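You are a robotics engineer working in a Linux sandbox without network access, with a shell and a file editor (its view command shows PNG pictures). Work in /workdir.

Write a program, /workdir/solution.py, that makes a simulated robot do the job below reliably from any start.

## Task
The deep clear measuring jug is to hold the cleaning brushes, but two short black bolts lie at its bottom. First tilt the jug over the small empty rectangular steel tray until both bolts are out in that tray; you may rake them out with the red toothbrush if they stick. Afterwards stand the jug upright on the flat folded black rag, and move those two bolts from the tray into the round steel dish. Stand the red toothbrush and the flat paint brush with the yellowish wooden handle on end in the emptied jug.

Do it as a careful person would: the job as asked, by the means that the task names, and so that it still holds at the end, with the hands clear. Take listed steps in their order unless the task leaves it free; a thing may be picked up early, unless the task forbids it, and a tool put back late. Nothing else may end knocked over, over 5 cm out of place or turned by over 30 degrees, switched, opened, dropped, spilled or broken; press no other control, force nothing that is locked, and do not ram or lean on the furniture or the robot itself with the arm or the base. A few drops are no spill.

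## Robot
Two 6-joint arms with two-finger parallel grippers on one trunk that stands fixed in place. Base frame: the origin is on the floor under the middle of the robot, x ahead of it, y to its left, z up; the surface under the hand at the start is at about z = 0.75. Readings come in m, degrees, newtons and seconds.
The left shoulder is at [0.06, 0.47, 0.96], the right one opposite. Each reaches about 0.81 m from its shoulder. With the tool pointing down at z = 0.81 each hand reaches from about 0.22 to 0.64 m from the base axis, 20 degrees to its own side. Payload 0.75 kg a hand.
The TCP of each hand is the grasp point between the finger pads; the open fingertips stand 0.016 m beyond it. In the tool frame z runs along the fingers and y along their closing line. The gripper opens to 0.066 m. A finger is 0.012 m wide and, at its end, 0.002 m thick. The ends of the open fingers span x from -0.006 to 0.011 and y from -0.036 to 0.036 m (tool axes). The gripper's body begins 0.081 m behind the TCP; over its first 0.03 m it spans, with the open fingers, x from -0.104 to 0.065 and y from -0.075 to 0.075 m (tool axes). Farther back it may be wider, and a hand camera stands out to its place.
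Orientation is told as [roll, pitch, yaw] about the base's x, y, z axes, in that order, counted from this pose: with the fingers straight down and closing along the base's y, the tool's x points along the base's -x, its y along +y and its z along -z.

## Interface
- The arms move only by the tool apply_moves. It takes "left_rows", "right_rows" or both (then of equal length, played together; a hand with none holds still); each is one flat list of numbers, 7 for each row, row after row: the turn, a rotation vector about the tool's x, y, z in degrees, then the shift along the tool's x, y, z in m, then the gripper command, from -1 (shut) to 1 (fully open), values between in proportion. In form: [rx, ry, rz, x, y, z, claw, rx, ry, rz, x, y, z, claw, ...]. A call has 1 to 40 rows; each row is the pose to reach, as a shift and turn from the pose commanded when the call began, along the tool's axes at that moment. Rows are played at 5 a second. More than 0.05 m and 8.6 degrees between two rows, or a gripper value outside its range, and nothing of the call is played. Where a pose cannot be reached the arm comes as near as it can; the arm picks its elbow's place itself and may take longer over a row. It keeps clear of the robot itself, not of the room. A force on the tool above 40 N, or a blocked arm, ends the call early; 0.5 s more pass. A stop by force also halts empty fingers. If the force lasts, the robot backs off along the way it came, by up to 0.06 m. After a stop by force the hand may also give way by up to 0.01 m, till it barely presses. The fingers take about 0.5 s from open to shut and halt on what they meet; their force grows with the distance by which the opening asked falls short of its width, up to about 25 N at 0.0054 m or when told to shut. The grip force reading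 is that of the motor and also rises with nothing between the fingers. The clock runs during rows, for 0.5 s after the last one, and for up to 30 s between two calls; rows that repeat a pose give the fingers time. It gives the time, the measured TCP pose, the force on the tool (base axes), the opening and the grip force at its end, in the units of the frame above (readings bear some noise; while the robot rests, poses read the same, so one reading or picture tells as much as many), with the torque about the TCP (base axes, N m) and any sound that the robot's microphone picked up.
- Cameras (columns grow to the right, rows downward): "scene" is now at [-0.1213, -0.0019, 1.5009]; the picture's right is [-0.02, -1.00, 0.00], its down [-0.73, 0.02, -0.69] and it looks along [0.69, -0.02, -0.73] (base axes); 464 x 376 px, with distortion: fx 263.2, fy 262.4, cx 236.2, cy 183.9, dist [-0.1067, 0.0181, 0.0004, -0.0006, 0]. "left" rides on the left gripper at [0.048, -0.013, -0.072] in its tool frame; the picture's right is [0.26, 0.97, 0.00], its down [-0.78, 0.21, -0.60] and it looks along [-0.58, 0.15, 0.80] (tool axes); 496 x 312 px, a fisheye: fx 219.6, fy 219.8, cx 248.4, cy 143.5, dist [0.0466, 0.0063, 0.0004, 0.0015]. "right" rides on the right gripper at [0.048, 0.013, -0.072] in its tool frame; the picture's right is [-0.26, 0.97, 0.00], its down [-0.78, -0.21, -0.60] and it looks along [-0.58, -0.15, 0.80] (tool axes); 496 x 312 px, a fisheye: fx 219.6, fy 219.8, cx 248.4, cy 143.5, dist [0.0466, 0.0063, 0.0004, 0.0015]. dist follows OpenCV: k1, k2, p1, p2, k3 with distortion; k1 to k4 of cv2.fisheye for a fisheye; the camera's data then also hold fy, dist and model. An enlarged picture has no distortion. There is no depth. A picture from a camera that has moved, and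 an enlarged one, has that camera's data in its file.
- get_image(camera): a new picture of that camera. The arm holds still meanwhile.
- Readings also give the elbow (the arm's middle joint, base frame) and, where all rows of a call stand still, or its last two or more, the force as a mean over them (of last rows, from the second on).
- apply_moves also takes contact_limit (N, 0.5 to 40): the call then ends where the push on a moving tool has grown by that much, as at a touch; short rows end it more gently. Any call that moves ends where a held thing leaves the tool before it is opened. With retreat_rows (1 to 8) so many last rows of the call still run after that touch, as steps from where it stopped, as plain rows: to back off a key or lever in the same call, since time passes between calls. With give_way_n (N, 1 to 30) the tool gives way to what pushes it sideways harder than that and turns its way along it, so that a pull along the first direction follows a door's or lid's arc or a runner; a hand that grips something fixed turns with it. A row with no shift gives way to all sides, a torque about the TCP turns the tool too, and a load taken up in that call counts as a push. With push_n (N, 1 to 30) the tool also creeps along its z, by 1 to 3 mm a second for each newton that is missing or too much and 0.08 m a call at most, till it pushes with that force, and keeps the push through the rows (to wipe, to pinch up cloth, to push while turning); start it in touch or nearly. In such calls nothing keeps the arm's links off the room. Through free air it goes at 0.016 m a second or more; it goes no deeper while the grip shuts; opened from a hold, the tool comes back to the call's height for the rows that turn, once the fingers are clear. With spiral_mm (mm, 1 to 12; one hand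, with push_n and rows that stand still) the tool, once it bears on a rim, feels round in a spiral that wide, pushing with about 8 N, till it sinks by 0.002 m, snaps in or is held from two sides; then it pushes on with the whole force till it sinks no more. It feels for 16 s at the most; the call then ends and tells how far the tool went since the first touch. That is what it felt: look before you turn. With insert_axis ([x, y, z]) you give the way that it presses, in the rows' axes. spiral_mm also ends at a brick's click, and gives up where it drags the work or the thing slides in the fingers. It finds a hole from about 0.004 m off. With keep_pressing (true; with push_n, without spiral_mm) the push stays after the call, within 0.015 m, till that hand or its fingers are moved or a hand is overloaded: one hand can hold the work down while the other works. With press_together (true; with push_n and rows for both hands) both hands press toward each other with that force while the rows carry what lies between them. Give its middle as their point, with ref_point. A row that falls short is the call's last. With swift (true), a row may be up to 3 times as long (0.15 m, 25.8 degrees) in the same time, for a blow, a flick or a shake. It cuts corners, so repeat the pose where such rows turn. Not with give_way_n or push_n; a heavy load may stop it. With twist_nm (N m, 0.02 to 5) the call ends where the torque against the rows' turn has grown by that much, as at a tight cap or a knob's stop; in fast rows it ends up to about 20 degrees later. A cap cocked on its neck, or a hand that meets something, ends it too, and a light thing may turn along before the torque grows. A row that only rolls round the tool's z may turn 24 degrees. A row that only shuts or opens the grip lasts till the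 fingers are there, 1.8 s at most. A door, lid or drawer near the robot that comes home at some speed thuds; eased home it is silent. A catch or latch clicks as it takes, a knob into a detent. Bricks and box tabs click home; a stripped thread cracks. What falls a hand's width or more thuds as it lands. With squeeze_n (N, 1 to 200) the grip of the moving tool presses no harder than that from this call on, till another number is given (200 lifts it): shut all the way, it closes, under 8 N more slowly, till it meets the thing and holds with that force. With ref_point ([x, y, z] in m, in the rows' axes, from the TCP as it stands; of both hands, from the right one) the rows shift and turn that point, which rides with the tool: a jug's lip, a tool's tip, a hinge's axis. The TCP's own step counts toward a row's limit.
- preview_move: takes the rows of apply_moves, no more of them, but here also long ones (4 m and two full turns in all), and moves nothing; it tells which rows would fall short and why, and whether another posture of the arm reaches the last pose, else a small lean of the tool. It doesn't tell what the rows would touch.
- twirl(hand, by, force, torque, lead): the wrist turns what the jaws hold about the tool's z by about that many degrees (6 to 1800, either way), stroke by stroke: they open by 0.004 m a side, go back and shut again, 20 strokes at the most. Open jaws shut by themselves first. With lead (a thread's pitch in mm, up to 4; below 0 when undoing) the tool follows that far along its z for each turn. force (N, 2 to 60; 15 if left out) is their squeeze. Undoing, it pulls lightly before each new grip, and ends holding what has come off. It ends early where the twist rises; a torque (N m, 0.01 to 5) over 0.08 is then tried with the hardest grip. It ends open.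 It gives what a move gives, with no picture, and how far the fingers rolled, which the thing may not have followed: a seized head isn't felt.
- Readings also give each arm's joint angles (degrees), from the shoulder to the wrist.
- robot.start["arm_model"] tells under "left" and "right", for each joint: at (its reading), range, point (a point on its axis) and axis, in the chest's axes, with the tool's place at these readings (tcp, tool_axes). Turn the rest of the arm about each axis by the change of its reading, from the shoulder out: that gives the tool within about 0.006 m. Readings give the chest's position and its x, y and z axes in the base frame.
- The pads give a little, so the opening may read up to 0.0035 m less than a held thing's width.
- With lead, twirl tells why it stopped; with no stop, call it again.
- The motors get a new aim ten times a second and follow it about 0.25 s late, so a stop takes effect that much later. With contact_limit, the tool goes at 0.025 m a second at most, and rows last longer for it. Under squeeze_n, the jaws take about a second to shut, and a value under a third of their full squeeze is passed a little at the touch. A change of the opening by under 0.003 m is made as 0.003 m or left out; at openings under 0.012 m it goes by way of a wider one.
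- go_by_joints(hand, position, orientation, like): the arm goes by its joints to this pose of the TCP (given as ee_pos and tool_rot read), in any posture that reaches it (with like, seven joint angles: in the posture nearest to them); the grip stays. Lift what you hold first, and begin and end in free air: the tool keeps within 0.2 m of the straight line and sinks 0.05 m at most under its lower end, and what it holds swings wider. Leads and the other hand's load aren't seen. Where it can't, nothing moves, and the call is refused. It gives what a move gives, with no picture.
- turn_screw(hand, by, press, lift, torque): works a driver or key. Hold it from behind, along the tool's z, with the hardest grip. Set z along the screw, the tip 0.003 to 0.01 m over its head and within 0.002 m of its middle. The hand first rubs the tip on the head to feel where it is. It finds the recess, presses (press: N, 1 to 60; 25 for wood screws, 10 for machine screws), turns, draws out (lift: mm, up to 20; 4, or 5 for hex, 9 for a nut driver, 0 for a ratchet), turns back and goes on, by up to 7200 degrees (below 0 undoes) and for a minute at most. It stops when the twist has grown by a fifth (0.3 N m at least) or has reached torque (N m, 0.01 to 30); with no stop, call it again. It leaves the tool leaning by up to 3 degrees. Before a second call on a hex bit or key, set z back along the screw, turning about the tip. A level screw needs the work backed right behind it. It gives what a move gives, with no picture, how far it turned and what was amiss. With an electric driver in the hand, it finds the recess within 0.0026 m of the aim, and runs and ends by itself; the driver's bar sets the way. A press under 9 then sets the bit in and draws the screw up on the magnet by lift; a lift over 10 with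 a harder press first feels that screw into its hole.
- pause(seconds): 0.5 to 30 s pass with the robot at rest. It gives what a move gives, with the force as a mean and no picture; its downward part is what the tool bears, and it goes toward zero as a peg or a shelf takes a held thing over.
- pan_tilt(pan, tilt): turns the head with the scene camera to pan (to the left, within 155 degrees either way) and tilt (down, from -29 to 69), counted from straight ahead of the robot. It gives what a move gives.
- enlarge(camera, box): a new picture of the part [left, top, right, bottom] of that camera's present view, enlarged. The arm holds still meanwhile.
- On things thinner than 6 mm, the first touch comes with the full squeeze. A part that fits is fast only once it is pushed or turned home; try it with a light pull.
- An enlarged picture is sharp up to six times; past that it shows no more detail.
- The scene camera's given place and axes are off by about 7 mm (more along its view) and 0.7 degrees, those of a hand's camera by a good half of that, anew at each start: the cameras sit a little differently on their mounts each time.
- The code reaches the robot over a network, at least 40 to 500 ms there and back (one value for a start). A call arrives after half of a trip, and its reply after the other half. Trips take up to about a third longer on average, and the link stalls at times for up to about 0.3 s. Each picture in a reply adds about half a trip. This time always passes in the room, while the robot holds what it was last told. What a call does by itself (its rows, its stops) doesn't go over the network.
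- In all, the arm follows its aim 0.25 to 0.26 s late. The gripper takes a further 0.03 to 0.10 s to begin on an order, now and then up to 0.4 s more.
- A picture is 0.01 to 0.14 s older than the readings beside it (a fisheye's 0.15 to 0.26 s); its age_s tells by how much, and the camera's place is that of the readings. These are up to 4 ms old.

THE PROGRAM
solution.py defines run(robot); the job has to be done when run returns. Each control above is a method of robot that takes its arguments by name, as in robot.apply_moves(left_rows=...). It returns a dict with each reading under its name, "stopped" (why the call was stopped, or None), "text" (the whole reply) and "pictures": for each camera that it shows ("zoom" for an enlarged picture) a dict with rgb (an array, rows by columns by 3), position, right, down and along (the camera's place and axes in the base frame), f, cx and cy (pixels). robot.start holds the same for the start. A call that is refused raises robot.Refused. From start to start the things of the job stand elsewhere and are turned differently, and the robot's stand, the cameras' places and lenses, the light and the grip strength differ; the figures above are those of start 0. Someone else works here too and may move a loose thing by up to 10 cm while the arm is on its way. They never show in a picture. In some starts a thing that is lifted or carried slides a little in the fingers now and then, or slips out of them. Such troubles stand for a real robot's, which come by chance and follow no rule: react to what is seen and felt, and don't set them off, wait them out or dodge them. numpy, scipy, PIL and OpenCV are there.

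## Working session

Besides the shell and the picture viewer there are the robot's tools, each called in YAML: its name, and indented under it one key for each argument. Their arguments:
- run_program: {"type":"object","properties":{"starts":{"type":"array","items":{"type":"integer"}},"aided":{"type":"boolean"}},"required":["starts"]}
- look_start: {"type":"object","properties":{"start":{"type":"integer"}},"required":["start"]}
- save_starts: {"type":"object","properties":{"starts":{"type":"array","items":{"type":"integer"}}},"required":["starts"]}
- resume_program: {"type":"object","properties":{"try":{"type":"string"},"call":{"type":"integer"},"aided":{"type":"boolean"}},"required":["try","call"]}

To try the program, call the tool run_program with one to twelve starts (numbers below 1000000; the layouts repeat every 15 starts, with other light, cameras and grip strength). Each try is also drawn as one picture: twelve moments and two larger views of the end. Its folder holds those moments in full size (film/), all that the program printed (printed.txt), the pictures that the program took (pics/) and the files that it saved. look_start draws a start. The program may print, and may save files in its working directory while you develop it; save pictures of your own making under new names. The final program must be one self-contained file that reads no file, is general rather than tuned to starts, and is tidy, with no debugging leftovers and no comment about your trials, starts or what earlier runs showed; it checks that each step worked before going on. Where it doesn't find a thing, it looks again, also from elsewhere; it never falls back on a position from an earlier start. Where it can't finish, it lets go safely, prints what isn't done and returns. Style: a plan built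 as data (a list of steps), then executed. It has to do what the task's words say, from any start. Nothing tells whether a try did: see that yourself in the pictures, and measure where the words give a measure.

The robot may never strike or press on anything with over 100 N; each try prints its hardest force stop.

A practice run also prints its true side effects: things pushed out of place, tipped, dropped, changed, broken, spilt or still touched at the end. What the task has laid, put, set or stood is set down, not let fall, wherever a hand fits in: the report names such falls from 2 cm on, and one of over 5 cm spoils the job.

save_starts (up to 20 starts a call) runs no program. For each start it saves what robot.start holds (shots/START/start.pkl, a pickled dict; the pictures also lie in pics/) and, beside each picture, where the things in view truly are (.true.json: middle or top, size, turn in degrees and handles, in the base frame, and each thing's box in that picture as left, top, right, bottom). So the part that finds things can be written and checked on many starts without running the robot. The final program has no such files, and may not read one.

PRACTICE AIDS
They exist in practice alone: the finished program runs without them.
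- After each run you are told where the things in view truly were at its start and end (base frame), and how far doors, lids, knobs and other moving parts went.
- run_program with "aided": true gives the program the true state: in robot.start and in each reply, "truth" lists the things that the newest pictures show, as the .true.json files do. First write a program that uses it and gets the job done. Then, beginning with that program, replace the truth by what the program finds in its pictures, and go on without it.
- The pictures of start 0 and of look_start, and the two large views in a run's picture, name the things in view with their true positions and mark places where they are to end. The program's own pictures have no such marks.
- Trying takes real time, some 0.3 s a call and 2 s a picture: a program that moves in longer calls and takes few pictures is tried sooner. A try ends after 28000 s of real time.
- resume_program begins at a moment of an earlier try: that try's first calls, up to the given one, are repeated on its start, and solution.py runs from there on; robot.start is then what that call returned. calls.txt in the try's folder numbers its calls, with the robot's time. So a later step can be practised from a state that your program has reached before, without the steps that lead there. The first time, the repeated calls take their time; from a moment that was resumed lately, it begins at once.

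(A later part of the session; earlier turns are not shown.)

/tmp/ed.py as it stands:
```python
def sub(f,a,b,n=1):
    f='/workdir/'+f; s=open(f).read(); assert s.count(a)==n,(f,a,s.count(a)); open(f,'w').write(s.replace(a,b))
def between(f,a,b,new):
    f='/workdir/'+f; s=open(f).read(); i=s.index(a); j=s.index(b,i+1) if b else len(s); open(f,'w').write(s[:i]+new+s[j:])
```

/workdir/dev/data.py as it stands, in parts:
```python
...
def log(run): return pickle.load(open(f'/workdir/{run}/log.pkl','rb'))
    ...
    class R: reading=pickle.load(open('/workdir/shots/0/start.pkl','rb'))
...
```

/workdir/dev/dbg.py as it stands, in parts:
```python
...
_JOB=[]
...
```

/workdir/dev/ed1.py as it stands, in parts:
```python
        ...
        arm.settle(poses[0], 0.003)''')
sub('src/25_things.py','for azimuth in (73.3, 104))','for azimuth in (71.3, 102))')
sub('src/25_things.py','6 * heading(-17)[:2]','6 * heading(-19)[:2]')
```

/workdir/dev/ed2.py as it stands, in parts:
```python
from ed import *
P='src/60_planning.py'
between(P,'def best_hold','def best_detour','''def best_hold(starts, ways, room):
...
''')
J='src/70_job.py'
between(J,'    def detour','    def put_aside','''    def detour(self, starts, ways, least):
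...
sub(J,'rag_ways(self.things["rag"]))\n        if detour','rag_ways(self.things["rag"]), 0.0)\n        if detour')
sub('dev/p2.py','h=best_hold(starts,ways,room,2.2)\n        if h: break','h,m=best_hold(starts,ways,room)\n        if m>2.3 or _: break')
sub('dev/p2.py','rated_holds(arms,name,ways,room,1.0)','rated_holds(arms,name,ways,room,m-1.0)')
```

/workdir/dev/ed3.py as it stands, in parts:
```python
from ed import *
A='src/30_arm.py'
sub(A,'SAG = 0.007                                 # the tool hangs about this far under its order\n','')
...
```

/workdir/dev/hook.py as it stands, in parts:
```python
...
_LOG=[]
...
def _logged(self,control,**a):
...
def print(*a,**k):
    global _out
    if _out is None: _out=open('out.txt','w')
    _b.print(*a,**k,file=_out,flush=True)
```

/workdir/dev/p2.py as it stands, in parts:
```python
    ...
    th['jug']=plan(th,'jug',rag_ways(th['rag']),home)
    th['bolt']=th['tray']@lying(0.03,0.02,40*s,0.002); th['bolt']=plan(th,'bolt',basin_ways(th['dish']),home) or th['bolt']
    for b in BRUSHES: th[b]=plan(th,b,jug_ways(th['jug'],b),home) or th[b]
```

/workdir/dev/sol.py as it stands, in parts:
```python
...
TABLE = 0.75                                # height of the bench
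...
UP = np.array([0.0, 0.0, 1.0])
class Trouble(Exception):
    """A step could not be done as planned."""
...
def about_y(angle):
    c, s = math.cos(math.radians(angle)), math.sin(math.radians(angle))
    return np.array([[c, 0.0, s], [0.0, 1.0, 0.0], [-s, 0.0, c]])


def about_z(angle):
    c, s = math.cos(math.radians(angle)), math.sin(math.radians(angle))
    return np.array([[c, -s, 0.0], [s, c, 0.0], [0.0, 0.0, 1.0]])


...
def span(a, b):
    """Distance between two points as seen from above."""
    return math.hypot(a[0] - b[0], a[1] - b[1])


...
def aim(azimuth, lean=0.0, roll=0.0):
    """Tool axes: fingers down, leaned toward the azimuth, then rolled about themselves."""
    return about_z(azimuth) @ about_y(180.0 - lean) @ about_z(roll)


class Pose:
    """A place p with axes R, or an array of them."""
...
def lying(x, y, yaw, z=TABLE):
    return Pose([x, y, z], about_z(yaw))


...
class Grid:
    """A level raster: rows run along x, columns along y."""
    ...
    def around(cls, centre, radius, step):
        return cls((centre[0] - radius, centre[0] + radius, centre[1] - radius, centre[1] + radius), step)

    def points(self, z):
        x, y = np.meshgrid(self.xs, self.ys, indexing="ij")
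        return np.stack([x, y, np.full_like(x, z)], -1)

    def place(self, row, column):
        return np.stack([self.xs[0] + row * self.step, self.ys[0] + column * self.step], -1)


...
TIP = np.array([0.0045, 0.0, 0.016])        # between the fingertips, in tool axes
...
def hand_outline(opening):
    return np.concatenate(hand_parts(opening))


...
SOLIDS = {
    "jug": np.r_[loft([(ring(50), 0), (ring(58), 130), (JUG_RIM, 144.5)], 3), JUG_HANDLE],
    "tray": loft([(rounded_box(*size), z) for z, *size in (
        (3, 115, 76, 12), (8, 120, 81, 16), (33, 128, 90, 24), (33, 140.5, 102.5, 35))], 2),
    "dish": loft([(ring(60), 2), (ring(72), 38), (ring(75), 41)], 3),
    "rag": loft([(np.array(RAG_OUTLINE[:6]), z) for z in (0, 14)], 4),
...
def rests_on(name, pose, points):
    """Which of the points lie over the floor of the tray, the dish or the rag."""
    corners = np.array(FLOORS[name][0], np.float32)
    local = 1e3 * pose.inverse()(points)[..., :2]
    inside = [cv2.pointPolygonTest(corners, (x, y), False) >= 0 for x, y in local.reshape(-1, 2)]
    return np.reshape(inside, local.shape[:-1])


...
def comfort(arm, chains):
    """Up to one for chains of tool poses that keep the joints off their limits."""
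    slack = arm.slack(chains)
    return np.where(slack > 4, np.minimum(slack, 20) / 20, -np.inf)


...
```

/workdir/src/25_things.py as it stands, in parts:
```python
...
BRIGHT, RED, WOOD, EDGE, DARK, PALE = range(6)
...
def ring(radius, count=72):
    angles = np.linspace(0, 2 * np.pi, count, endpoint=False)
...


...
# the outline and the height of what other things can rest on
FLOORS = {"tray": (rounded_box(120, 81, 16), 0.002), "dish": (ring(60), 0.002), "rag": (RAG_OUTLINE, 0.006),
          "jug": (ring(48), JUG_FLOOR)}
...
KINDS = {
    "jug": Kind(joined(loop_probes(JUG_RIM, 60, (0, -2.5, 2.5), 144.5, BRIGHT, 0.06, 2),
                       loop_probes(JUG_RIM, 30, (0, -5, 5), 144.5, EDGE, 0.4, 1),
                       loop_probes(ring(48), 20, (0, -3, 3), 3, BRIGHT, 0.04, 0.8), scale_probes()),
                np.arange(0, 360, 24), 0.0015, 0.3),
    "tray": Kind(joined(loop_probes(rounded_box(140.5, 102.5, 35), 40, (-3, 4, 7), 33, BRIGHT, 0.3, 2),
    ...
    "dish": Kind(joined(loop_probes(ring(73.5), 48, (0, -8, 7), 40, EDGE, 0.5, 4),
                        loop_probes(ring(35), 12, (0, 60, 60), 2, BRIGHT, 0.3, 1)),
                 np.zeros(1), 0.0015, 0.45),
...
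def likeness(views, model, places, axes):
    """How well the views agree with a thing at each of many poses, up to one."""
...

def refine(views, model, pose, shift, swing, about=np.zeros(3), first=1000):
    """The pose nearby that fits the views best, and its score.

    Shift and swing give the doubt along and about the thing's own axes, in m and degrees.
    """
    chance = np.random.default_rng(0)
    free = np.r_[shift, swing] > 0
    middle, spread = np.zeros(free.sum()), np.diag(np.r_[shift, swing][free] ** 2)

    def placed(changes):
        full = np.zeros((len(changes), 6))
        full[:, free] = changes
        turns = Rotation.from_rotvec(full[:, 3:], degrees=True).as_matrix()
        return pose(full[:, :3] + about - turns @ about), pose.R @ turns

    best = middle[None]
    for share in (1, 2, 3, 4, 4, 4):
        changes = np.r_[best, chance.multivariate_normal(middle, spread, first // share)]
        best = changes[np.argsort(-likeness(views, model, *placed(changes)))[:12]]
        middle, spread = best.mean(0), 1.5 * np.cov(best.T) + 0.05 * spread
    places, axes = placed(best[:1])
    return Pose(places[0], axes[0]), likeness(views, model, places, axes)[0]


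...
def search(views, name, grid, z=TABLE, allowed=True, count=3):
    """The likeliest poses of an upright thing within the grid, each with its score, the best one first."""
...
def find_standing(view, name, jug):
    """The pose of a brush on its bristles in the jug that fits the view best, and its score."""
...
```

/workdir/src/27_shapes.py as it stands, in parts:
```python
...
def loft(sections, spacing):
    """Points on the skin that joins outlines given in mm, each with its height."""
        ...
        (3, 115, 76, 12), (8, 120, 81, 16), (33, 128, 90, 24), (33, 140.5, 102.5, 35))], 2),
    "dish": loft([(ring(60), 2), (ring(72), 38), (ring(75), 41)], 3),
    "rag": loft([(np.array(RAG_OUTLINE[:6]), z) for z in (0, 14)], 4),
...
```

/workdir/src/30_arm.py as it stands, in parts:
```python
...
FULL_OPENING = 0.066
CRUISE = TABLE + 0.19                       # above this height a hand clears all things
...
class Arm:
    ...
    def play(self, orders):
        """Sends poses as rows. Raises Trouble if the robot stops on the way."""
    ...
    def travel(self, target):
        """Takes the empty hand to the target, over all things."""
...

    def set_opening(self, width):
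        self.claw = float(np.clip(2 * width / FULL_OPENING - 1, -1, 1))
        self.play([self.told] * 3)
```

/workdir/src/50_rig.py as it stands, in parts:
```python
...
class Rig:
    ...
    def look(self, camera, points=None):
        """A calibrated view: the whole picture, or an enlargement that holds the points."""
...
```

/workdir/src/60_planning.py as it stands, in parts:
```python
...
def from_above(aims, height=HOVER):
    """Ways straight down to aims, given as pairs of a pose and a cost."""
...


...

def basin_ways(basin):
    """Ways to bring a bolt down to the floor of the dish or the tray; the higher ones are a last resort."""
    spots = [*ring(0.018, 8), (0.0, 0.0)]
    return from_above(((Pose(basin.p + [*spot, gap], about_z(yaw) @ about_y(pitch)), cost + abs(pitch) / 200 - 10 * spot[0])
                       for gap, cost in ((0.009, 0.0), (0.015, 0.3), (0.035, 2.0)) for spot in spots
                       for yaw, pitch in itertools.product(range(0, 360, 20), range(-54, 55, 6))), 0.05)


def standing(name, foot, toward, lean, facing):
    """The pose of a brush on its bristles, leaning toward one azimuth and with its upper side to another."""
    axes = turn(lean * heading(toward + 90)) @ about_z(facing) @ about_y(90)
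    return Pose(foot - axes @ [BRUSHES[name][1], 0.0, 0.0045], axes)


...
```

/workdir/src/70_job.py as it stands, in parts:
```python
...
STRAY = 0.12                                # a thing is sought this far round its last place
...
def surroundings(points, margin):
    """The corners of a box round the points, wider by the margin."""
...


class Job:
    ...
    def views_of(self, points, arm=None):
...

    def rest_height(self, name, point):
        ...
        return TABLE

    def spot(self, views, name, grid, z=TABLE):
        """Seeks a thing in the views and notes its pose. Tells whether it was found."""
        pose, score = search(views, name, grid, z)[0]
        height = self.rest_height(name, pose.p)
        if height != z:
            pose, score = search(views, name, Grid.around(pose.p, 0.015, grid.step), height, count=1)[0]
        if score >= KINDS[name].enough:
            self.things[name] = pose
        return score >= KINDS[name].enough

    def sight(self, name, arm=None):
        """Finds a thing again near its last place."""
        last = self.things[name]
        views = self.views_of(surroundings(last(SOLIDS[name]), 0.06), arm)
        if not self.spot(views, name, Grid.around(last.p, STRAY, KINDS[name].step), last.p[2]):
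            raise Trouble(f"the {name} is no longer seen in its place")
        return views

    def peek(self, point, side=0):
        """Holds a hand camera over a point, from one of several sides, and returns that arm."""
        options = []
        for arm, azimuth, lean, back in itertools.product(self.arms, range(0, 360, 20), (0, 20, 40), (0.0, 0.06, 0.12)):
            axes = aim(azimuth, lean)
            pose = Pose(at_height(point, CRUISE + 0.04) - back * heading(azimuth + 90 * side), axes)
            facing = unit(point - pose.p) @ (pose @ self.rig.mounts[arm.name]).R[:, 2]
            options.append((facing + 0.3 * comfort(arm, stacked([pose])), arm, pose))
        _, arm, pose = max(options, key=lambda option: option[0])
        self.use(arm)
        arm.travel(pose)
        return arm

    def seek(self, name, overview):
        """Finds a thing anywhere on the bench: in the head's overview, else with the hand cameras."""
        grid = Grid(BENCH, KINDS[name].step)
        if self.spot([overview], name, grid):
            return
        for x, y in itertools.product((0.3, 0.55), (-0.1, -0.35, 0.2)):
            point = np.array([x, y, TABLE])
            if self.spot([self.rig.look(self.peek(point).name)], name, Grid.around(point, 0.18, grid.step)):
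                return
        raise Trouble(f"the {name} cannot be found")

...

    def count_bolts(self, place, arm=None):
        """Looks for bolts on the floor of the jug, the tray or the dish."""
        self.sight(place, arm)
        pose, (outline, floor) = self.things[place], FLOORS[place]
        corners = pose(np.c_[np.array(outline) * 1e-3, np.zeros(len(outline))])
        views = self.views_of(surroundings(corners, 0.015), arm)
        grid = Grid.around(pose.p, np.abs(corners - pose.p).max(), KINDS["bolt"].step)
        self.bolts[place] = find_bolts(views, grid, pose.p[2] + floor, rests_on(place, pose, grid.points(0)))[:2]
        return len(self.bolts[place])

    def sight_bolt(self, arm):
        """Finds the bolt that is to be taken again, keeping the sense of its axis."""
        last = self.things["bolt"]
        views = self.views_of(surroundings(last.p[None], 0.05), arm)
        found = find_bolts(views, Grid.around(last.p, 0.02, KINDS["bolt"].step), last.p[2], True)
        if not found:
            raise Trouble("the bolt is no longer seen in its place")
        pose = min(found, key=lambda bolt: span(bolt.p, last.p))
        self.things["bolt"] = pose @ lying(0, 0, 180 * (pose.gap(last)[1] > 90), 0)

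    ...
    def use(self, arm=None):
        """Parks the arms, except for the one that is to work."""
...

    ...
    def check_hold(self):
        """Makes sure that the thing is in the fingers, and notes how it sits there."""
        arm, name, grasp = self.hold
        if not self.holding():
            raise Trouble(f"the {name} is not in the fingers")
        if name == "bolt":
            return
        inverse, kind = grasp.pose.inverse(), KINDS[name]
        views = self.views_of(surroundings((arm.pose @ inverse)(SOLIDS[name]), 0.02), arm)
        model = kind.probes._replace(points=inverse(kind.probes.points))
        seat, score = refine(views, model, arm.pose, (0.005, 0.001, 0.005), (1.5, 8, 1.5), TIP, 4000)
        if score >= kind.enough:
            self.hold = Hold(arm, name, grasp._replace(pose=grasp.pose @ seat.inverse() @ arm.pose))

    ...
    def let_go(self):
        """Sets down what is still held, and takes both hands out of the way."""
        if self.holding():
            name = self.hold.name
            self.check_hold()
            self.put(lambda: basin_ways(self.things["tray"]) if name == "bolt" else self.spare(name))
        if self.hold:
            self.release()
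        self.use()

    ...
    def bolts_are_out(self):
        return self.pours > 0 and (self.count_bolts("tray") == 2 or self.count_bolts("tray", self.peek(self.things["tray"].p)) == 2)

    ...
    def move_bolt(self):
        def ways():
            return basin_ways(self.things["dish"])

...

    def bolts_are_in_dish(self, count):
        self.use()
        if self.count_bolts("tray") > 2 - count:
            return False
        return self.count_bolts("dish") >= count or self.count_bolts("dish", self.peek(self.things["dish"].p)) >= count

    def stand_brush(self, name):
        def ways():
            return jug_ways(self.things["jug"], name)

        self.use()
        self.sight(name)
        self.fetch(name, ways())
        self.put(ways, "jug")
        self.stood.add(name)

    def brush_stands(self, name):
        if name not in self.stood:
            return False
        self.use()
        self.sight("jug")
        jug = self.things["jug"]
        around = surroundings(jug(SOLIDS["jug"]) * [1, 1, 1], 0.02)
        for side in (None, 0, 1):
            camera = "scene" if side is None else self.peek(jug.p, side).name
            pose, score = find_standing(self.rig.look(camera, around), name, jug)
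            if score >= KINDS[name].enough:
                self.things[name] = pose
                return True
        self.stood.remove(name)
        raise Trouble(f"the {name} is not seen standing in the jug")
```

```bash
cd /workdir/dev && cat > ed4.py <<'E'
from ed import *
J='src/70_job.py'
between(J,'    def spot(self','    def seek(self','''    def spot(self, views, name, grid, z=TABLE):
        """Seeks a thing in the views and notes its pose. Tells whether it was found."""
        kind, last = KINDS[name], self.things.get(name)
        pose, score = search(views, name, grid, z)[0]
        height = self.rest_height(name, pose.p)
        if height != z:
            pose, score = search(views, name, Grid.around(pose.p, 0.015, grid.step), height, count=1)[0]
        score = max(score, best_view(views, kind.probes, pose))
        if score >= kind.enough:
            self.things[name] = pose
        return score >= kind.enough or (last and span(pose.p, last.p) < 0.01 and score > 0.6 * kind.enough)

    def sight(self, name, arm=None):
        """Finds a thing again near its last place."""
        last = self.things[name]
        views = self.views_of(surroundings(last(SOLIDS[name]), 0.06), arm)
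        if not self.spot(views, name, Grid.around(last.p, STRAY, KINDS[name].step), last.p[2]):
            raise Trouble(f"the {name} is no longer seen in its place")

    def peek(self, points, ray=-UP):
        """A view of the points from a hand camera that looks at them as nearly along the ray as it can."""
        axes = np.array([aim(azimuth, slant, spin) for slant in (0, 15, 30, 45) for azimuth in range(0, 360, 30)
                         for spin in range(0, 360, 20)])
        rays, axes = axes[..., 2], axes @ about_y(42)
        lowest = (axes @ hand_outline(FULL_OPENING)[::7].T)[:, 2].min(1)
        options = []
        for arm in self.arms:
            camera = axes @ self.rig.mounts[arm.name].p
            distances = (CRUISE - points[:, 2].mean() + camera[:, 2] - lowest) / -rays[:, 2]
            poses = Pose(points.mean(0) - distances[:, None] * rays - camera, axes)
            merits = 3 * rays @ ray + 0.3 * comfort(arm, poses[:, None]) + 0.05 * axes[:, :, 2] @ arm.pose.R[:, 2]
            options.append((merits.max(), arm, poses[merits.argmax()]))
        _, arm, pose = max(options, key=lambda option: option[0])
        self.use(arm)
        arm.set_opening(FULL_OPENING)
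        arm.travel(pose)
        return self.rig.look(arm.name, points)

''')
sub(J,'self.spot([self.rig.look(self.peek(point).name)], name,','self.spot([self.peek(surroundings(point[None], 0.2))], name,')
between(J,'    def count_bolts','    def sight_bolt','''    def count_bolts(self, place, expected):
        """Counts the bolts in the tray or the dish; looks from a second side if they are not as many as expected."""
        self.use()
        self.sight(place)
        pose, (outline, floor) = self.things[place], FLOORS[place]
        corners = pose(np.c_[np.array(outline) * 1e-3, np.zeros(len(outline))])
        grid = Grid.around(pose.p, np.abs(corners - pose.p).max(), KINDS["bolt"].step)
        views = self.views_of(surroundings(corners, 0.015))
        for ray in (-UP, aim(0, 30)[:, 2]):
            views.append(self.peek(surroundings(corners, 0.01), ray))
            self.bolts[place] = find_bolts(views, grid, pose.p[2] + floor, rests_on(place, pose, grid.points(0)))[:2]
            if len(self.bolts[place]) == expected:
                break
        return len(self.bolts[place])

''')
sub(J,'return self.pours > 0 and (self.count_bolts("tray") == 2 or self.count_bolts("tray", self.peek(self.things["tray"].p)) == 2)','return self.pours > 0 and self.count_bolts("tray", 2) == 2')
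between(J,'    def bolts_are_in_dish','    def stand_brush','''    def bolts_are_in_dish(self, count):
        return self.count_bolts("tray", len(self.bolts["tray"])) <= 2 - count <= 2 and self.count_bolts("dish", count) >= count

''')
sub(J,'''        for side in (None, 0, 1):
            camera = "scene" if side is None else self.peek(jug.p, side).name
            pose, score = find_standing(self.rig.look(camera, around), name, jug)
''','''        for azimuth in (None, 0, 90, -90):
            view = self.rig.look("scene", around) if azimuth is None else self.peek(around, aim(azimuth, 45)[:, 2])
            pose, score = find_standing(view, name, jug)
''')
sub(J,'jug(SOLIDS["jug"]) * [1, 1, 1]','jug(SOLIDS["jug"])')
sub(J,'''        seat, score = refine(views, model, arm.pose, (0.005, 0.001, 0.005), (1.5, 8, 1.5), TIP, 4000)
        if score >= kind.enough:''','''        seat, _ = refine(views, model, arm.pose, (0.005, 0.001, 0.005), (1.5, 8, 1.5), TIP, 4000)
        if best_view(views, model, seat) >= kind.enough:''')
sub('src/25_things.py','def refine(','''def best_view(views, model, pose):
    return max(likeness([view], model, pose.p[None], pose.R[None])[0] for view in views)


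def refine(''')
sub('src/50_rig.py','> 220:','> 280:')
sub('src/30_arm.py','''        self.claw = float(np.clip(2 * width / FULL_OPENING - 1, -1, 1))
        self.play([self.told] * 3)''','''        last, self.claw = self.claw, float(np.clip(2 * width / FULL_OPENING - 1, -1, 1))
        if self.claw != last:
            self.play([self.told] * 3)''')
E
python3 ed4.py; cat > truthbolts.py <<'E'


def find_bolts(views,grid,z,allowed):
    job=_JOB[0]; T=max(([t for t in e['truth'] if t['name']=='short bolt'] for e in _LOG[-len(views):]),key=len)
    tray=next(t for e in _LOG[::-1] for t in e['truth'] if t['name']=='small steel tray')
    off=job.things['tray'].p-tray['centre']; out=[]
    for t in T:
        p=np.array(t['centre'])+off
        if grid.xs[0]<p[0]<grid.xs[-1] and grid.ys[0]<p[1]<grid.ys[-1] and abs(t['centre'][2]-0.759-0.01*(_logged.tag.endswith('dish')))<0.008: out.append(lying(p[0],p[1],t['yaw']+180,z))
    return out
E
cd ..; ./build.sh dev/dbg.py dev/truthbolts.py; cd dev; python3 - <<'E'
from data import *
L=log('runs/015_start2')
for n in (117,140):
  for e in L:
    if e['n']==n: print([t for t in e['truth'] if 'bolt' in t['name'] or 'dish' in t['name']])
E
```

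```text
[{'name': 'short bolt', 'centre': [0.428, -0.336, 0.759], 'size': [0.023, 0.011, 0.012], 'yaw': -22.0, 'tilt': 149, 'foot_top_z': [0.749, 0.768]}, {'name': 'steel parts dish', 'centre': [0.713, -0.179, 0.771], 'size': [0.15, 0.146, 0.042], 'yaw': -47.0, 'tilt': 0, 'foot_top_z': [0.75, 0.792]}, {'name': 'short bolt', 'centre': [0.476, -0.388, 0.759], 'size': [0.023, 0.011, 0.012], 'yaw': -7.0, 'tilt': 149, 'foot_top_z': [0.749, 0.768]}]
[{'name': 'short bolt', 'centre': [0.43, -0.342, 0.759], 'size': [0.023, 0.011, 0.012], 'yaw': -22.0, 'tilt': 149, 'foot_top_z': [0.749, 0.768]}, {'name': 'steel parts dish', 'centre': [0.701, -0.186, 0.771], 'size': [0.15, 0.146, 0.042], 'yaw': -51.0, 'tilt': 0, 'foot_top_z': [0.75, 0.792]}, {'name': 'short bolt', 'centre': [0.718, -0.195, 0.769], 'size': [0.023, 0.011, 0.012], 'yaw': 17.0, 'tilt': 149, 'foot_top_z': [0.759, 0.778]}]
```

```bash
cd /workdir/dev && cat > ed5.py <<'E'
from ed import *
sub('src/25_things.py','"dish": (ring(60), 0.002)','"dish": (ring(58), 0.012)')
sub('src/25_things.py','(0, 60, 60), 2, BRIGHT','(0, 60, 60), 12, BRIGHT')
sub('src/27_shapes.py','loft([(ring(60), 2), (ring(72), 38), (ring(75), 41)], 3)','loft([(ring(58), 12), (ring(71), 38), (ring(75), 41)], 3)')
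P='src/60_planning.py'
between(P,'def basin_ways','def standing','''def basin_ways(name, basin):
    """Ways to bring a bolt down to the floor of the dish or the tray; the higher ones are a last resort."""
    floor, spots = basin.p + FLOORS[name][1] * UP, [*ring(0.018, 8), (0.0, 0.0)]
    return from_above(((Pose(floor + [*spot, gap + abs(pitch) / 6000], about_z(yaw) @ about_y(pitch)), cost + abs(pitch) / 200)
                       for gap, cost in ((0.003, 0.0), (0.008, 0.3), (0.025, 2.0)) for spot in spots
                       for yaw, pitch in itertools.product(range(0, 360, 20), range(-54, 55, 6))), 0.05)


''')
J='src/70_job.py'
sub(J,'basin_ways(self.things["tray"])','basin_ways("tray", self.things["tray"])')
sub(J,'basin_ways(self.things["dish"])','basin_ways("dish", self.things["dish"])')
sub('dev/p2.py',"basin_ways(th['dish'])","basin_ways('dish',th['dish'])")
E
python3 ed5.py; cd ..;  ./build.sh dev/dbg.py dev/truthbolts.py
```

```text
(no output)
```

run_program:
  starts: [0,1,2,6,7,11]
  aided: true

```text
start 0: the program ran to its end; ended at 767 s after 343 calls; force stops 1, the hardest at 40 N; side effects: paint brush on the floor; paint brush was dropped, not set down; picture: runs/019_start0/film.png
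truly, at the start (base frame, m): measuring jug middle [0.45, -0.115, 0.822], turned -90.0 degrees; small steel tray middle [0.43, -0.38, 0.766], turned -90.0 degrees; folded dark rag middle [0.397, 0.259, 0.757], turned -101.0 degrees; short bolt middle [0.45, -0.092, 0.759], turned -90.0 degrees; steel parts dish middle [0.725, -0.239, 0.771], turned -97.0 degrees; short bolt middle [0.45, -0.132, 0.759], turned -90.0 degrees; old toothbrush middle [0.34, -0.191, 0.757], turned -90.0 degrees; parts brush middle [0.27, -0.205, 0.754], turned -125.0 degrees; green cloth middle [0.437, -0.605, 0.762], its own corners [[0.346, -0.63, 0.751], [0.424, -0.682, 0.751], [0.491, -0.572, 0.751], [0.333, -0.575, 0.751]], 46% lying open
truly, at the end (base frame, m): measuring jug middle [0.395, 0.203, 0.827], turned -60.0 degrees; small steel tray middle [0.434, -0.374, 0.766], turned -90.0 degrees; folded dark rag middle [0.398, 0.26, 0.757], turned -101.0 degrees; short bolt middle [0.711, -0.24, 0.769], turned -8.0 degrees; steel parts dish middle [0.725, -0.239, 0.771], turned -97.0 degrees; short bolt middle [0.728, -0.253, 0.769], turned 54.0 degrees; old toothbrush middle [0.385, 0.203, 0.83], turned 63.0 degrees; green cloth middle [0.437, -0.605, 0.762], its own corners [[0.346, -0.63, 0.751], [0.424, -0.682, 0.751], [0.491, -0.572, 0.751], [0.333, -0.575, 0.751]], 46% lying open; red screwdriver middle [0.527, 0.63, 0.77], turned -32.0 degrees; unwashed fork leg middle [0.283, -0.938, 0.772], turned -90.0 degrees; ratchet handle middle [0.579, 0.722, 0.804], turned -165.0 degrees; club hammer middle [0.662, 0.707, 0.789], turned -163.0 degrees
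truly, parts that move: blow gun trigger turns from 0 (shut) to 20 (open) degrees: -0 at the start, -0 to -0 on the way, -0 at the end
While trying to stand the toothbrush in the jug: the left arm was stopped: stopped in row 6 (left hand): the held thing left the tool; the commanded pose is now the measured one.
While trying to stand the paint brush in the jug: the paint brush has moved.
While trying to stand the paint brush in the jug: the left arm was stopped: stopped in row 1 (left hand): the force on the tool passed its limit at 40 N (the readings are from after the stop); the commanded pose is now the measured one.
While trying to stand the paint brush in the jug: the paint brush is no longer seen in its place.
While trying to stand the paint brush in the jug: the paint brush is no longer seen in its place.
While trying to stand the paint brush in the jug: the paint brush is no longer seen in its place.
Not done: stand the paint brush in the jug; stand the jug upright on the rag; move the other bolt into the dish; stand the toothbrush in the jug
END clock 766.8 calls 343 pictures 147 cpu 195

start 1: the program ran to its end; ended at 567 s after 267 calls; force stops 0; side effects: none; picture: runs/019_start1/film.png
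truly, at the start (base frame, m): measuring jug middle [0.45, -0.015, 0.822], turned -90.0 degrees; small steel tray middle [0.43, -0.28, 0.766], turned -90.0 degrees; folded dark rag middle [0.349, 0.315, 0.757], turned -55.0 degrees; steel parts dish middle [0.631, -0.041, 0.771], turned 134.0 degrees; old toothbrush middle [0.283, 0.012, 0.757], turned 150.0 degrees; parts brush middle [0.256, -0.165, 0.754], turned -112.0 degrees
truly, at the end (base frame, m): measuring jug middle [0.379, 0.253, 0.827], turned -71.0 degrees; small steel tray middle [0.431, -0.274, 0.766], turned -90.0 degrees; folded dark rag middle [0.349, 0.315, 0.757], turned -55.0 degrees; steel parts dish middle [0.631, -0.041, 0.771], turned 134.0 degrees; old toothbrush middle [0.42, 0.046, 0.757], turned 16.0 degrees; parts brush middle [0.256, -0.165, 0.754], turned -112.0 degrees; unwashed fork leg middle [0.283, -0.838, 0.772], turned -90.0 degrees; green cloth middle [0.437, -0.506, 0.762], its own corners [[0.346, -0.53, 0.751], [0.424, -0.582, 0.751], [0.491, -0.472, 0.751], [0.333, -0.475, 0.751]], 46% lying open; red screwdriver middle [0.527, 0.73, 0.77], turned -32.0 degrees; fork inner tube middle [0.372, -0.89, 0.762], turned 0.0 degrees
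truly, parts that move: blow gun trigger turns from 0 (shut) to 20 (open) degrees: -0 at the start, -0 to -0 on the way, -0 at the end
While trying to stand the toothbrush in the jug: the toothbrush has moved.
While trying to stand the toothbrush in the jug: the toothbrush has moved.
While trying to stand the toothbrush in the jug: the toothbrush has moved.
While trying to stand the toothbrush in the jug: the toothbrush has moved.
While trying to stand the toothbrush in the jug: the toothbrush has moved.
Not done: stand the toothbrush in the jug; stand the paint brush in the jug; stand the jug upright on the rag; move the other bolt into the dish
END clock 565.6 calls 267 pictures 121 cpu 139

start 2: the program ran to its end; ended at 434 s after 241 calls; force stops 1, the hardest at 40 N; side effects: toothbrush on the floor; picture: runs/019_start2/film.png
truly, at the start (base frame, m): measuring jug middle [0.45, -0.115, 0.822], turned -90.0 degrees; small steel tray middle [0.43, -0.38, 0.766], turned -90.0 degrees; folded dark rag middle [0.362, 0.16, 0.757], turned 18.0 degrees; short bolt middle [0.45, -0.092, 0.759], turned -90.0 degrees; steel parts dish middle [0.713, -0.179, 0.771], turned -47.0 degrees; short bolt middle [0.45, -0.132, 0.759], turned -90.0 degrees; old toothbrush middle [0.34, -0.191, 0.757], turned -90.0 degrees; parts brush middle [0.28, -0.257, 0.754], turned -90.0 degrees; green cloth middle [0.437, -0.605, 0.762], its own corners [[0.346, -0.63, 0.751], [0.424, -0.682, 0.751], [0.491, -0.572, 0.751], [0.333, -0.575, 0.751]], 46% lying open
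truly, at the end (base frame, m): measuring jug middle [0.419, 0.169, 0.827], turned -69.0 degrees; small steel tray middle [0.441, -0.377, 0.766], turned -90.0 degrees; folded dark rag middle [0.363, 0.162, 0.757], turned 18.0 degrees; short bolt middle [0.701, -0.19, 0.769], turned -160.0 degrees; steel parts dish middle [0.713, -0.179, 0.771], turned -47.0 degrees; short bolt middle [0.731, -0.163, 0.769], turned -167.0 degrees; old toothbrush middle [0.073, 0.459, 0.006], turned -63.0 degrees; parts brush middle [0.28, -0.257, 0.754], turned -90.0 degrees; green cloth middle [0.437, -0.605, 0.762], its own corners [[0.346, -0.63, 0.751], [0.424, -0.682, 0.751], [0.491, -0.572, 0.751], [0.333, -0.575, 0.751]], 46% lying open; red screwdriver middle [0.527, 0.63, 0.77], turned -32.0 degrees; unwashed fork leg middle [0.283, -0.938, 0.772], turned -90.0 degrees; ratchet handle middle [0.579, 0.722, 0.804], turned -165.0 degrees; club hammer middle [0.662, 0.707, 0.789], turned -163.0 degrees
truly, parts that move: blow gun trigger turns from 0 (shut) to 20 (open) degrees: -0 at the start, -0 to -0 on the way, -0 at the end
While trying to stand the toothbrush in the jug: the left arm was stopped: stopped in row 1 (left hand): the force on the tool passed its limit at 40 N (the readings are from after the stop); the commanded pose is now the measured one.
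While trying to stand the toothbrush in the jug: the toothbrush is no longer seen in its place.
While trying to stand the toothbrush in the jug: no hand can take the toothbrush where it lies.
While trying to stand the toothbrush in the jug: no hand can take the toothbrush where it lies.
While trying to stand the toothbrush in the jug: no hand can take the toothbrush where it lies.
Not done: stand the toothbrush in the jug; stand the paint brush in the jug; stand the jug upright on the rag; move the other bolt into the dish
END clock 415.7 calls 241 pictures 108 cpu 96

start 6: the program ran to its end; ended at 795 s after 407 calls; force stops 0; side effects: none; picture: runs/019_start6/film.png
truly, at the start (base frame, m): measuring jug middle [0.45, -0.015, 0.822], turned -90.0 degrees; small steel tray middle [0.47, -0.266, 0.766], turned 177.0 degrees; folded dark rag middle [0.353, 0.28, 0.757], turned -33.0 degrees; short bolt middle [0.45, 0.007, 0.759], turned -90.0 degrees; steel parts dish middle [0.707, -0.151, 0.771], turned -125.0 degrees; old toothbrush middle [0.34, -0.092, 0.757], turned -90.0 degrees; parts brush middle [0.276, -0.107, 0.754], turned 90.0 degrees
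truly, at the end (base frame, m): measuring jug middle [0.4, 0.239, 0.827], turned -77.0 degrees; small steel tray middle [0.471, -0.265, 0.766], turned 177.0 degrees; folded dark rag middle [0.353, 0.286, 0.757], turned -33.0 degrees; short bolt middle [0.685, -0.165, 0.769], turned -155.0 degrees; steel parts dish middle [0.707, -0.151, 0.771], turned -125.0 degrees; short bolt middle [0.709, -0.13, 0.769], turned 38.0 degrees; old toothbrush middle [0.418, 0.28, 0.84], turned -129.0 degrees; parts brush middle [0.367, 0.228, 0.833], turned 45.0 degrees; unwashed fork leg middle [0.283, -0.838, 0.772], turned -90.0 degrees; green cloth middle [0.437, -0.506, 0.762], its own corners [[0.346, -0.53, 0.751], [0.424, -0.582, 0.751], [0.491, -0.472, 0.751], [0.333, -0.475, 0.751]], 46% lying open; red screwdriver middle [0.527, 0.73, 0.77], turned -32.0 degrees; fork inner tube middle [0.372, -0.89, 0.762], turned 0.0 degrees; 14 mm socket middle [0.573, 0.668, 0.769], turned -90.0 degrees
truly, parts that move: blow gun trigger turns from 0 (shut) to 20 (open) degrees: -0 at the start, -0 to -0 on the way, -0 at the end
While trying to stand the jug upright on the rag: the rag is no longer seen in its place.
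While trying to stand the jug upright on the rag: the rag is no longer seen in its place.
While trying to stand the jug upright on the rag: the rag is no longer seen in its place.
The job is done.
END clock 790.9 calls 407 pictures 170 cpu 184

start 7: the program ran to its end; ended at 467 s after 252 calls; force stops 0; side effects: none; picture: runs/019_start7/film.png
truly, at the start (base frame, m): measuring jug middle [0.45, -0.015, 0.822], turned -90.0 degrees; small steel tray middle [0.43, -0.28, 0.766], turned -90.0 degrees; folded dark rag middle [0.383, 0.216, 0.757], turned 6.0 degrees; steel parts dish middle [0.702, -0.147, 0.771], turned 81.0 degrees; old toothbrush middle [0.34, -0.078, 0.757], turned -84.0 degrees; parts brush middle [0.275, -0.1, 0.754], turned -140.0 degrees
truly, at the end (base frame, m): measuring jug middle [0.452, 0.226, 0.827], turned -2.0 degrees; small steel tray middle [0.435, -0.277, 0.766], turned -90.0 degrees; folded dark rag middle [0.383, 0.216, 0.757], turned 6.0 degrees; short bolt middle [0.682, -0.152, 0.769], turned -154.0 degrees; steel parts dish middle [0.702, -0.147, 0.771], turned 81.0 degrees; short bolt middle [0.727, -0.163, 0.769], turned -170.0 degrees; old toothbrush middle [0.46, 0.251, 0.839], turned -141.0 degrees; parts brush middle [0.444, 0.207, 0.834], turned 79.0 degrees; unwashed fork leg middle [0.283, -0.838, 0.772], turned -90.0 degrees; green cloth middle [0.437, -0.506, 0.762], its own corners [[0.346, -0.53, 0.751], [0.424, -0.582, 0.751], [0.491, -0.472, 0.751], [0.333, -0.475, 0.751]], 46% lying open; red screwdriver middle [0.527, 0.73, 0.77], turned -32.0 degrees; fork inner tube middle [0.372, -0.89, 0.762], turned 0.0 degrees
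truly, parts that move: blow gun trigger turns from 0 (shut) to 20 (open) degrees: -0 at the start, -0 to -0 on the way, -0 at the end
The job is done.
END clock 464.8 calls 252 pictures 104 cpu 86

start 11: the program ran to its end; ended at 907 s after 376 calls; force stops 0; side effects: none; picture: runs/019_start11/film.png
truly, at the start (base frame, m): measuring jug middle [0.45, 0.085, 0.822], turned -90.0 degrees; small steel tray middle [0.43, -0.18, 0.766], turned -90.0 degrees; folded dark rag middle [0.33, 0.436, 0.757], turned -80.0 degrees; short bolt middle [0.45, 0.108, 0.759], turned -90.0 degrees; steel parts dish middle [0.61, 0.06, 0.771], turned -92.0 degrees; short bolt middle [0.45, 0.068, 0.759], turned -90.0 degrees; old toothbrush middle [0.34, 0.009, 0.757], turned -90.0 degrees; parts brush middle [0.268, 0.023, 0.754], turned 130.0 degrees
truly, at the end (base frame, m): measuring jug middle [0.351, 0.378, 0.827], turned -48.0 degrees; small steel tray middle [0.433, -0.176, 0.766], turned -89.0 degrees; folded dark rag middle [0.33, 0.436, 0.757], turned -80.0 degrees; steel parts dish middle [0.61, 0.061, 0.771], turned -92.0 degrees; old toothbrush middle [0.347, 0.424, 0.84], turned -99.0 degrees; parts brush middle [0.324, 0.353, 0.833], turned 60.0 degrees; unwashed fork leg middle [0.283, -0.738, 0.772], turned -90.0 degrees; fork inner tube middle [0.373, -0.79, 0.762], turned 0.0 degrees; fork inner tube middle [0.413, -0.79, 0.762], turned 0.0 degrees; fork spring middle [0.457, -0.8, 0.758], turned 0.0 degrees; green cloth middle [0.437, -0.405, 0.762], its own corners [[0.346, -0.43, 0.751], [0.424, -0.482, 0.751], [0.491, -0.372, 0.751], [0.333, -0.375, 0.751]], 46% lying open; fork spring middle [0.485, -0.8, 0.758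], turned 0.0 degrees
While trying to stand the paint brush in the jug: the right arm was stopped: stopped in row 1 (right hand): the held thing left the tool; the commanded pose is now the measured one.
While trying to stand the paint brush in the jug: the right arm was stopped: stopped in row 8 (right hand): the held thing left the tool; the commanded pose is now the measured one.
While trying to stand the paint brush in the jug: the paint brush has moved.
The job is done.
END clock 901.6 calls 376 pictures 143 cpu 280
```

```bash
cd /workdir/runs && f(){ sed 's/np.float64//g' $1/out.txt | grep -B$3 -A$4 -m1 "$2" | cut -c1-190; echo -----; }; f 019_start2 'passed its limit' 22 3; f 019_start0 'passed its limit' 16 3; f 019_start0 'left the tool' 26 12
```

```text
  #185 t=357.3 r n=12 p=[ 0.417 -0.369  0.955] z=[-0.    0.67 -0.75] q=[ -6.   8. 111.  48.  71.  68.] w=0.066 gf=0.0 F=[-15.1, -1.8, -0.1]
   bolts tray []
> count_bolts dish
  #187 t=360.6 r n=12 p=[ 0.259 -0.63   1.099] z=[ 0.    0.01 -1.  ] q=[-39. -18. 102.   4.  96.  -2.] w=0.066 gf=0.1 F=[1.1, 0.7, -8.7]
> sight dish
   search dish 1 [('(0.706,-0.187,0.750 yaw 0 tilt 0)', (0.88))]
> peek
  #190 t=365.1 r n=17 p=[ 0.648 -0.146  0.956] z=[ 0.39  0.52 -0.76] q=[ 22.  47.  45.  28.  52. 120.] w=0.066 gf=0.1 F=[-27.3, -12.6, -3.0]
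   bolts dish ['(0.689,-0.194,0.762 yaw 20 tilt 0)', '(0.719,-0.167,0.762 yaw 13 tilt 0)']
  #192 t=369.4 r n=17 p=[ 0.261 -0.629  1.101] z=[-0.    0.01 -1.  ] q=[-38. -18. 101.   4.  97.  -1.] w=0.066 gf=0.0 F=[0.4, 0.5, -8.9]
> sight toothbrush
   search toothbrush 1 [('(0.333,-0.195,0.750 yaw -88 tilt 0)', (0.91))]
> fetch toothbrush
> take toothbrush
  #194 t=372.5 l n=3 p=[0.274 0.616 1.104] z=[ 0.05 -0.12 -0.99] q=[-39. -18. 102.   0.  97.  -4.] w=0.032 gf=0.0 F=[-2.1, -0.4, -1.8]
  #195 t=378.6 l n=27 p=[ 0.331 -0.099  0.802] z=[ 0.02 -0.65 -0.76] q=[ 61.  48.  76.  37.  24. -65.] w=0.032 gf=0.1 F=[-0.6, 1.0, 4.4]
> sight toothbrush
   search toothbrush 2 [('(0.334,-0.200,0.750 yaw -89 tilt 0)', (0.83))]
  #198 t=380.6 l n=4 p=[ 0.331 -0.105  0.797] z=[ 0.02 -0.64 -0.77] q=[ 62.  49.  74.  35.  25. -62.] w=0.032 gf=0.2 F=[-9.2, 16.6, 5.6]
  #199 t=382.3 l n=5 p=[ 0.332 -0.122  0.777] z=[ 0.01 -0.64 -0.77] q=[ 62.  54.  67.  34.  26. -61.] w=0.032 gf=0.1 F=[-10.3, 19.6, 6.0]
  #200 t=383.7 l n=4 p=[ 0.336 -0.134  0.771] z=[ 0.02 -0.65 -0.76] q=[ 63.  57.  63.  32.  26. -58.] w=0.0322 gf=0.2 F=[-9.8, 23.2, 11.2]
  #201 t=385.1 l n=4 p=[ 0.336 -0.134  0.771] z=[ 0.02 -0.66 -0.75] q=[ 63.  57.  64.  33.  26. -59.] w=0.0322 gf=0.9 F=[8.7, -6.8, 11.9]
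  #202 t=385.9 l n=3 p=[ 0.329 -0.137  0.771] z=[ 0.01 -0.66 -0.75] q=[ 63.  57.  64.  34.  26. -59.] w=0.0098 gf=32.7 F=[-4.4, 7.0, 0.4] stops so far: 1, the hardest at 40 N stopped in row 
While trying to stand the toothbrush in the jug: the left arm was stopped: stopped in row 1 (left hand): the force on the tool passed its limit at 40 N (the readings are from after the stop)
> recover
> let_go
-----
  #262 t=533.5 r n=2 p=[ 0.347 -0.055  0.777] z=[-0.04 -0.04 -1.  ] q=[ 56.  45.  75.   2.  60. -24.] w=0.0168 gf=25.2 F=[1.8, 4.6, 4.7]
  #263 t=535.0 r n=4 p=[ 0.345 -0.053  0.767] z=[-0.04 -0.05 -1.  ] q=[ 56.  47.  74.   2.  59. -24.] w=0.0168 gf=24.7 F=[-4.3, -8.6, 5.1]
  #264 t=536.0 r n=2 p=[ 0.345 -0.054  0.766] z=[-0.04 -0.05 -1.  ] q=[ 56.  47.  74.   2.  59. -24.] w=0.0168 gf=25.2 F=[3.1, 6.3, 9.3]
  #265 t=537.0 r n=2 p=[ 0.345 -0.054  0.766] z=[-0.04 -0.05 -1.  ] q=[ 56.  47.  74.   2.  59. -24.] w=0.0168 gf=24.9 F=[8.6, 14.3, 6.3]
  #266 t=538.5 r n=3 p=[ 0.342 -0.053  0.767] z=[-0.05 -0.05 -1.  ] q=[ 56.  47.  74.   2.  59. -24.] w=0.0286 gf=0.2 F=[-1.4, 5.7, 5.5]
  #267 t=540.7 r n=8 p=[ 0.349 -0.056  0.805] z=[-0.05 -0.06 -1.  ] q=[ 55.  44.  72.   2.  65. -24.] w=0.0297 gf=0.1 F=[-0.6, -2.1, -8.7]
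  #268 t=542.1 r n=4 p=[ 0.345 -0.051  0.811] z=[-0.05 -0.05 -1.  ] q=[ 56.  43.  72.   2.  65. -24.] w=0.0297 gf=0.1 F=[12.0, 16.2, -5.8]
> take paint brush
  #269 t=551.2 r n=23 p=[ 0.26  -0.633  1.103] z=[-0.01  0.01 -1.  ] q=[-39. -19. 101.   2.  95.  -4.] w=0.0297 gf=0.0 F=[-6.4, 5.8, -9.7]
  #270 t=557.2 l n=26 p=[ 0.356 -0.015  0.801] z=[-0.11 -0.64 -0.76] q=[ 49.  42.  87.  54.  36. -91.] w=0.0319 gf=0.2 F=[-1.8, 3.0, 5.7]
> sight paint brush
   search paint brush 2 [('(0.336,-0.099,0.750 yaw -97 tilt 0)', (0.61))]
  #273 t=560.2 l n=5 p=[ 0.348 -0.015  0.795] z=[-0.08 -0.64 -0.76] q=[ 50.  41.  90.  57.  33. -91.] w=0.0319 gf=0.1 F=[12.5, -14.3, -7.2]
  #274 t=562.0 l n=6 p=[ 0.344 -0.028  0.779] z=[-0.07 -0.64 -0.76] q=[ 51.  44.  88.  59.  31. -91.] w=0.0319 gf=0.1 F=[-8.4, 12.9, 5.6]
  #275 t=563.5 l n=4 p=[ 0.345 -0.039  0.769] z=[-0.07 -0.64 -0.77] q=[ 52.  47.  85.  57.  31. -89.] w=0.0322 gf=0.5 F=[-9.5, 13.5, 7.6]
  #276 t=564.5 l n=2 p=[ 0.345 -0.04   0.769] z=[-0.07 -0.64 -0.76] q=[ 52.  47.  85.  58.  31. -91.] w=0.0325 gf=0.5 F=[-1.9, 6.7, 11.5]
  #277 t=565.4 l n=3 p=[ 0.344 -0.04   0.769] z=[-0.08 -0.65 -0.76] q=[ 52.  47.  85.  59.  31. -91.] w=0.0241 gf=0.0 F=[0.2, 0.8, 0.5] stops so far: 1, the hardest at 40 N stopped in row 1 
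While trying to stand the paint brush in the jug: the left arm was stopped: stopped in row 1 (left hand): the force on the tool passed its limit at 40 N (the readings are from after the stop
> recover
> let_go
-----
  #173 t=338.4 r n=3 p=[ 0.26  -0.63   1.106] z=[ 0. -0. -1.] q=[-39. -20. 101.   2.  95.  -4.] w=0.0658 gf=0.1 F=[-1.0, 0.7, -8.1]
  #174 t=342.5 r n=17 p=[ 0.419 -0.36   0.958] z=[ 0.44  0.51 -0.74] q=[  2.  -9. 130.  54.  36.  95.] w=0.0658 gf=0.1 F=[0.6, -2.7, 6.2]
   bolts tray []
> count_bolts dish
  #176 t=346.8 r n=17 p=[ 0.261 -0.629  1.104] z=[ 0.  0. -1.] q=[-39. -20. 102.   2.  94.  -4.] w=0.0658 gf=0.0 F=[-7.2, 6.6, -9.9]
> sight dish
   search dish 1 [('(0.714,-0.245,0.750 yaw 0 tilt 0)', (0.91))]
> peek
  #179 t=351.8 r n=19 p=[ 0.714 -0.23   0.96 ] z=[ 0.52  0.43 -0.74] q=[ 16.  50.  38.  22.  50. 149.] w=0.0658 gf=0.1 F=[-28.7, -8.4, -2.7]
   bolts dish ['(0.698,-0.244,0.762 yaw 172 tilt 0)', '(0.715,-0.257,0.762 yaw -126 tilt 0)']
  #181 t=356.5 r n=19 p=[ 0.26  -0.631  1.104] z=[-0.  0. -1.] q=[-39. -19. 101.   2.  95.  -4.] w=0.0658 gf=0.0 F=[1.7, -0.7, -7.6]
> sight toothbrush
   search toothbrush 1 [('(0.331,-0.193,0.750 yaw -87 tilt 0)', (0.91))]
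> fetch toothbrush
> take toothbrush
  #183 t=359.3 l n=3 p=[0.264 0.623 1.099] z=[ 0.01 -0.05 -1.  ] q=[-39. -19. 102.   0.  97.  -4.] w=0.0319 gf=0.1 F=[0.0, 0.9, 1.2]
  #184 t=365.2 l n=26 p=[ 0.328 -0.099  0.803] z=[ 0.03 -0.65 -0.76] q=[ 60.  47.  76.  42.  25. -60.] w=0.0319 gf=0.2 F=[4.4, -5.5, 4.7]
> sight toothbrush
   search toothbrush 2 [('(0.332,-0.194,0.750 yaw -88 tilt 0)', (0.86))]
  #187 t=367.0 l n=2 p=[ 0.328 -0.099  0.795] z=[ 0.02 -0.64 -0.77] q=[ 59.  48.  75.  41.  26. -60.] w=0.0319 gf=0.0 F=[-11.9, 17.4, 5.7]
  #188 t=368.7 l n=5 p=[ 0.329 -0.116  0.779] z=[ 0.03 -0.64 -0.77] q=[ 60.  53.  70.  39.  26. -57.] w=0.0319 gf=0.0 F=[-10.6, 18.9, 6.0]
  #189 t=370.1 l n=4 p=[ 0.331 -0.127  0.769] z=[ 0.03 -0.65 -0.76] q=[ 61.  56.  66.  39.  26. -57.] w=0.0322 gf=0.0 F=[-11.9, 22.1, 9.1]
  #190 t=371.1 l n=2 p=[ 0.331 -0.127  0.769] z=[ 0.03 -0.65 -0.76] q=[ 61.  56.  66.  39.  26. -56.] w=0.0322 gf=0.5 F=[-9.7, 18.6, 10.8]
  #191 t=372.7 l n=3 p=[ 0.331 -0.129  0.769] z=[ 0.03 -0.65 -0.76] q=[ 61.  56.  65.  38.  26. -55.] w=0.0101 gf=25.1 F=[-5.6, 12.8, 9.5]
  #192 t=374.6 l n=6 p=[ 0.341 -0.121  0.769] z=[ 0.02 -0.64 -0.76] q=[ 59.  56.  66.  39.  27. -57.] w=0.0101 gf=24.7 F=[7.1, -14.8, -8.5]
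  #193 t=375.7 l n=2 p=[ 0.343 -0.119  0.77 ] z=[ 0.02 -0.64 -0.77] q=[ 59.  56.  66.  38.  28. -57.] w=0.0101 gf=24.8 F=[-0.2, -2.0, -9.1]
  #194 t=377.8 l n=7 p=[ 0.345 -0.121  0.816] z=[ 0.03 -0.65 -0.76] q=[ 59.  51.  66.  34.  31. -52.] w=0.0 gf=19.0 F=[-1.1, 2.8, 0.3] stopped in row 6 (left hand): the held thing left the t
While trying to stand the toothbrush in the jug: the left arm was stopped: stopped in row 6 (left hand): the held thing left the tool; the commanded pose is now the measured one.
> recover
> let_go
  #195 t=379.7 l n=3 p=[ 0.345 -0.121  0.816] z=[ 0.03 -0.65 -0.76] q=[ 59.  51.  66.  34.  31. -52.] w=0.0319 gf=0.0 F=[-0.8, 3.8, -0.5]
  #196 t=381.9 l n=8 p=[ 0.343 -0.093  0.851] z=[ 0.03 -0.65 -0.76] q=[ 58.  43.  75.  36.  31. -55.] w=0.0319 gf=0.2 F=[11.2, -20.1, -6.9]
  #197 t=387.6 l n=25 p=[0.257 0.631 1.097] z=[ 0.   -0.01 -1.  ] q=[-40. -20. 103.  -2.  96.  -1.] w=0.0319 gf=0.0 F=[-8.2, -7.7, -11.3]
> take_stock
   search tray 1 [('(0.421,-0.378,0.750 yaw -1 tilt 0)', (0.94))]
   search dish 1 [('(0.715,-0.245,0.750 yaw 0 tilt 0)', (0.89))]
   search rag 1 [('(0.393,0.257,0.750 yaw -100 tilt 0)', (0.87))]
   search jug 1 [('(0.387,0.212,0.750 yaw 118 tilt 0)', (0.56))]
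   search jug 1 [('(0.382,0.211,0.756 yaw 120 tilt 0)', (0.62))]
-----
```

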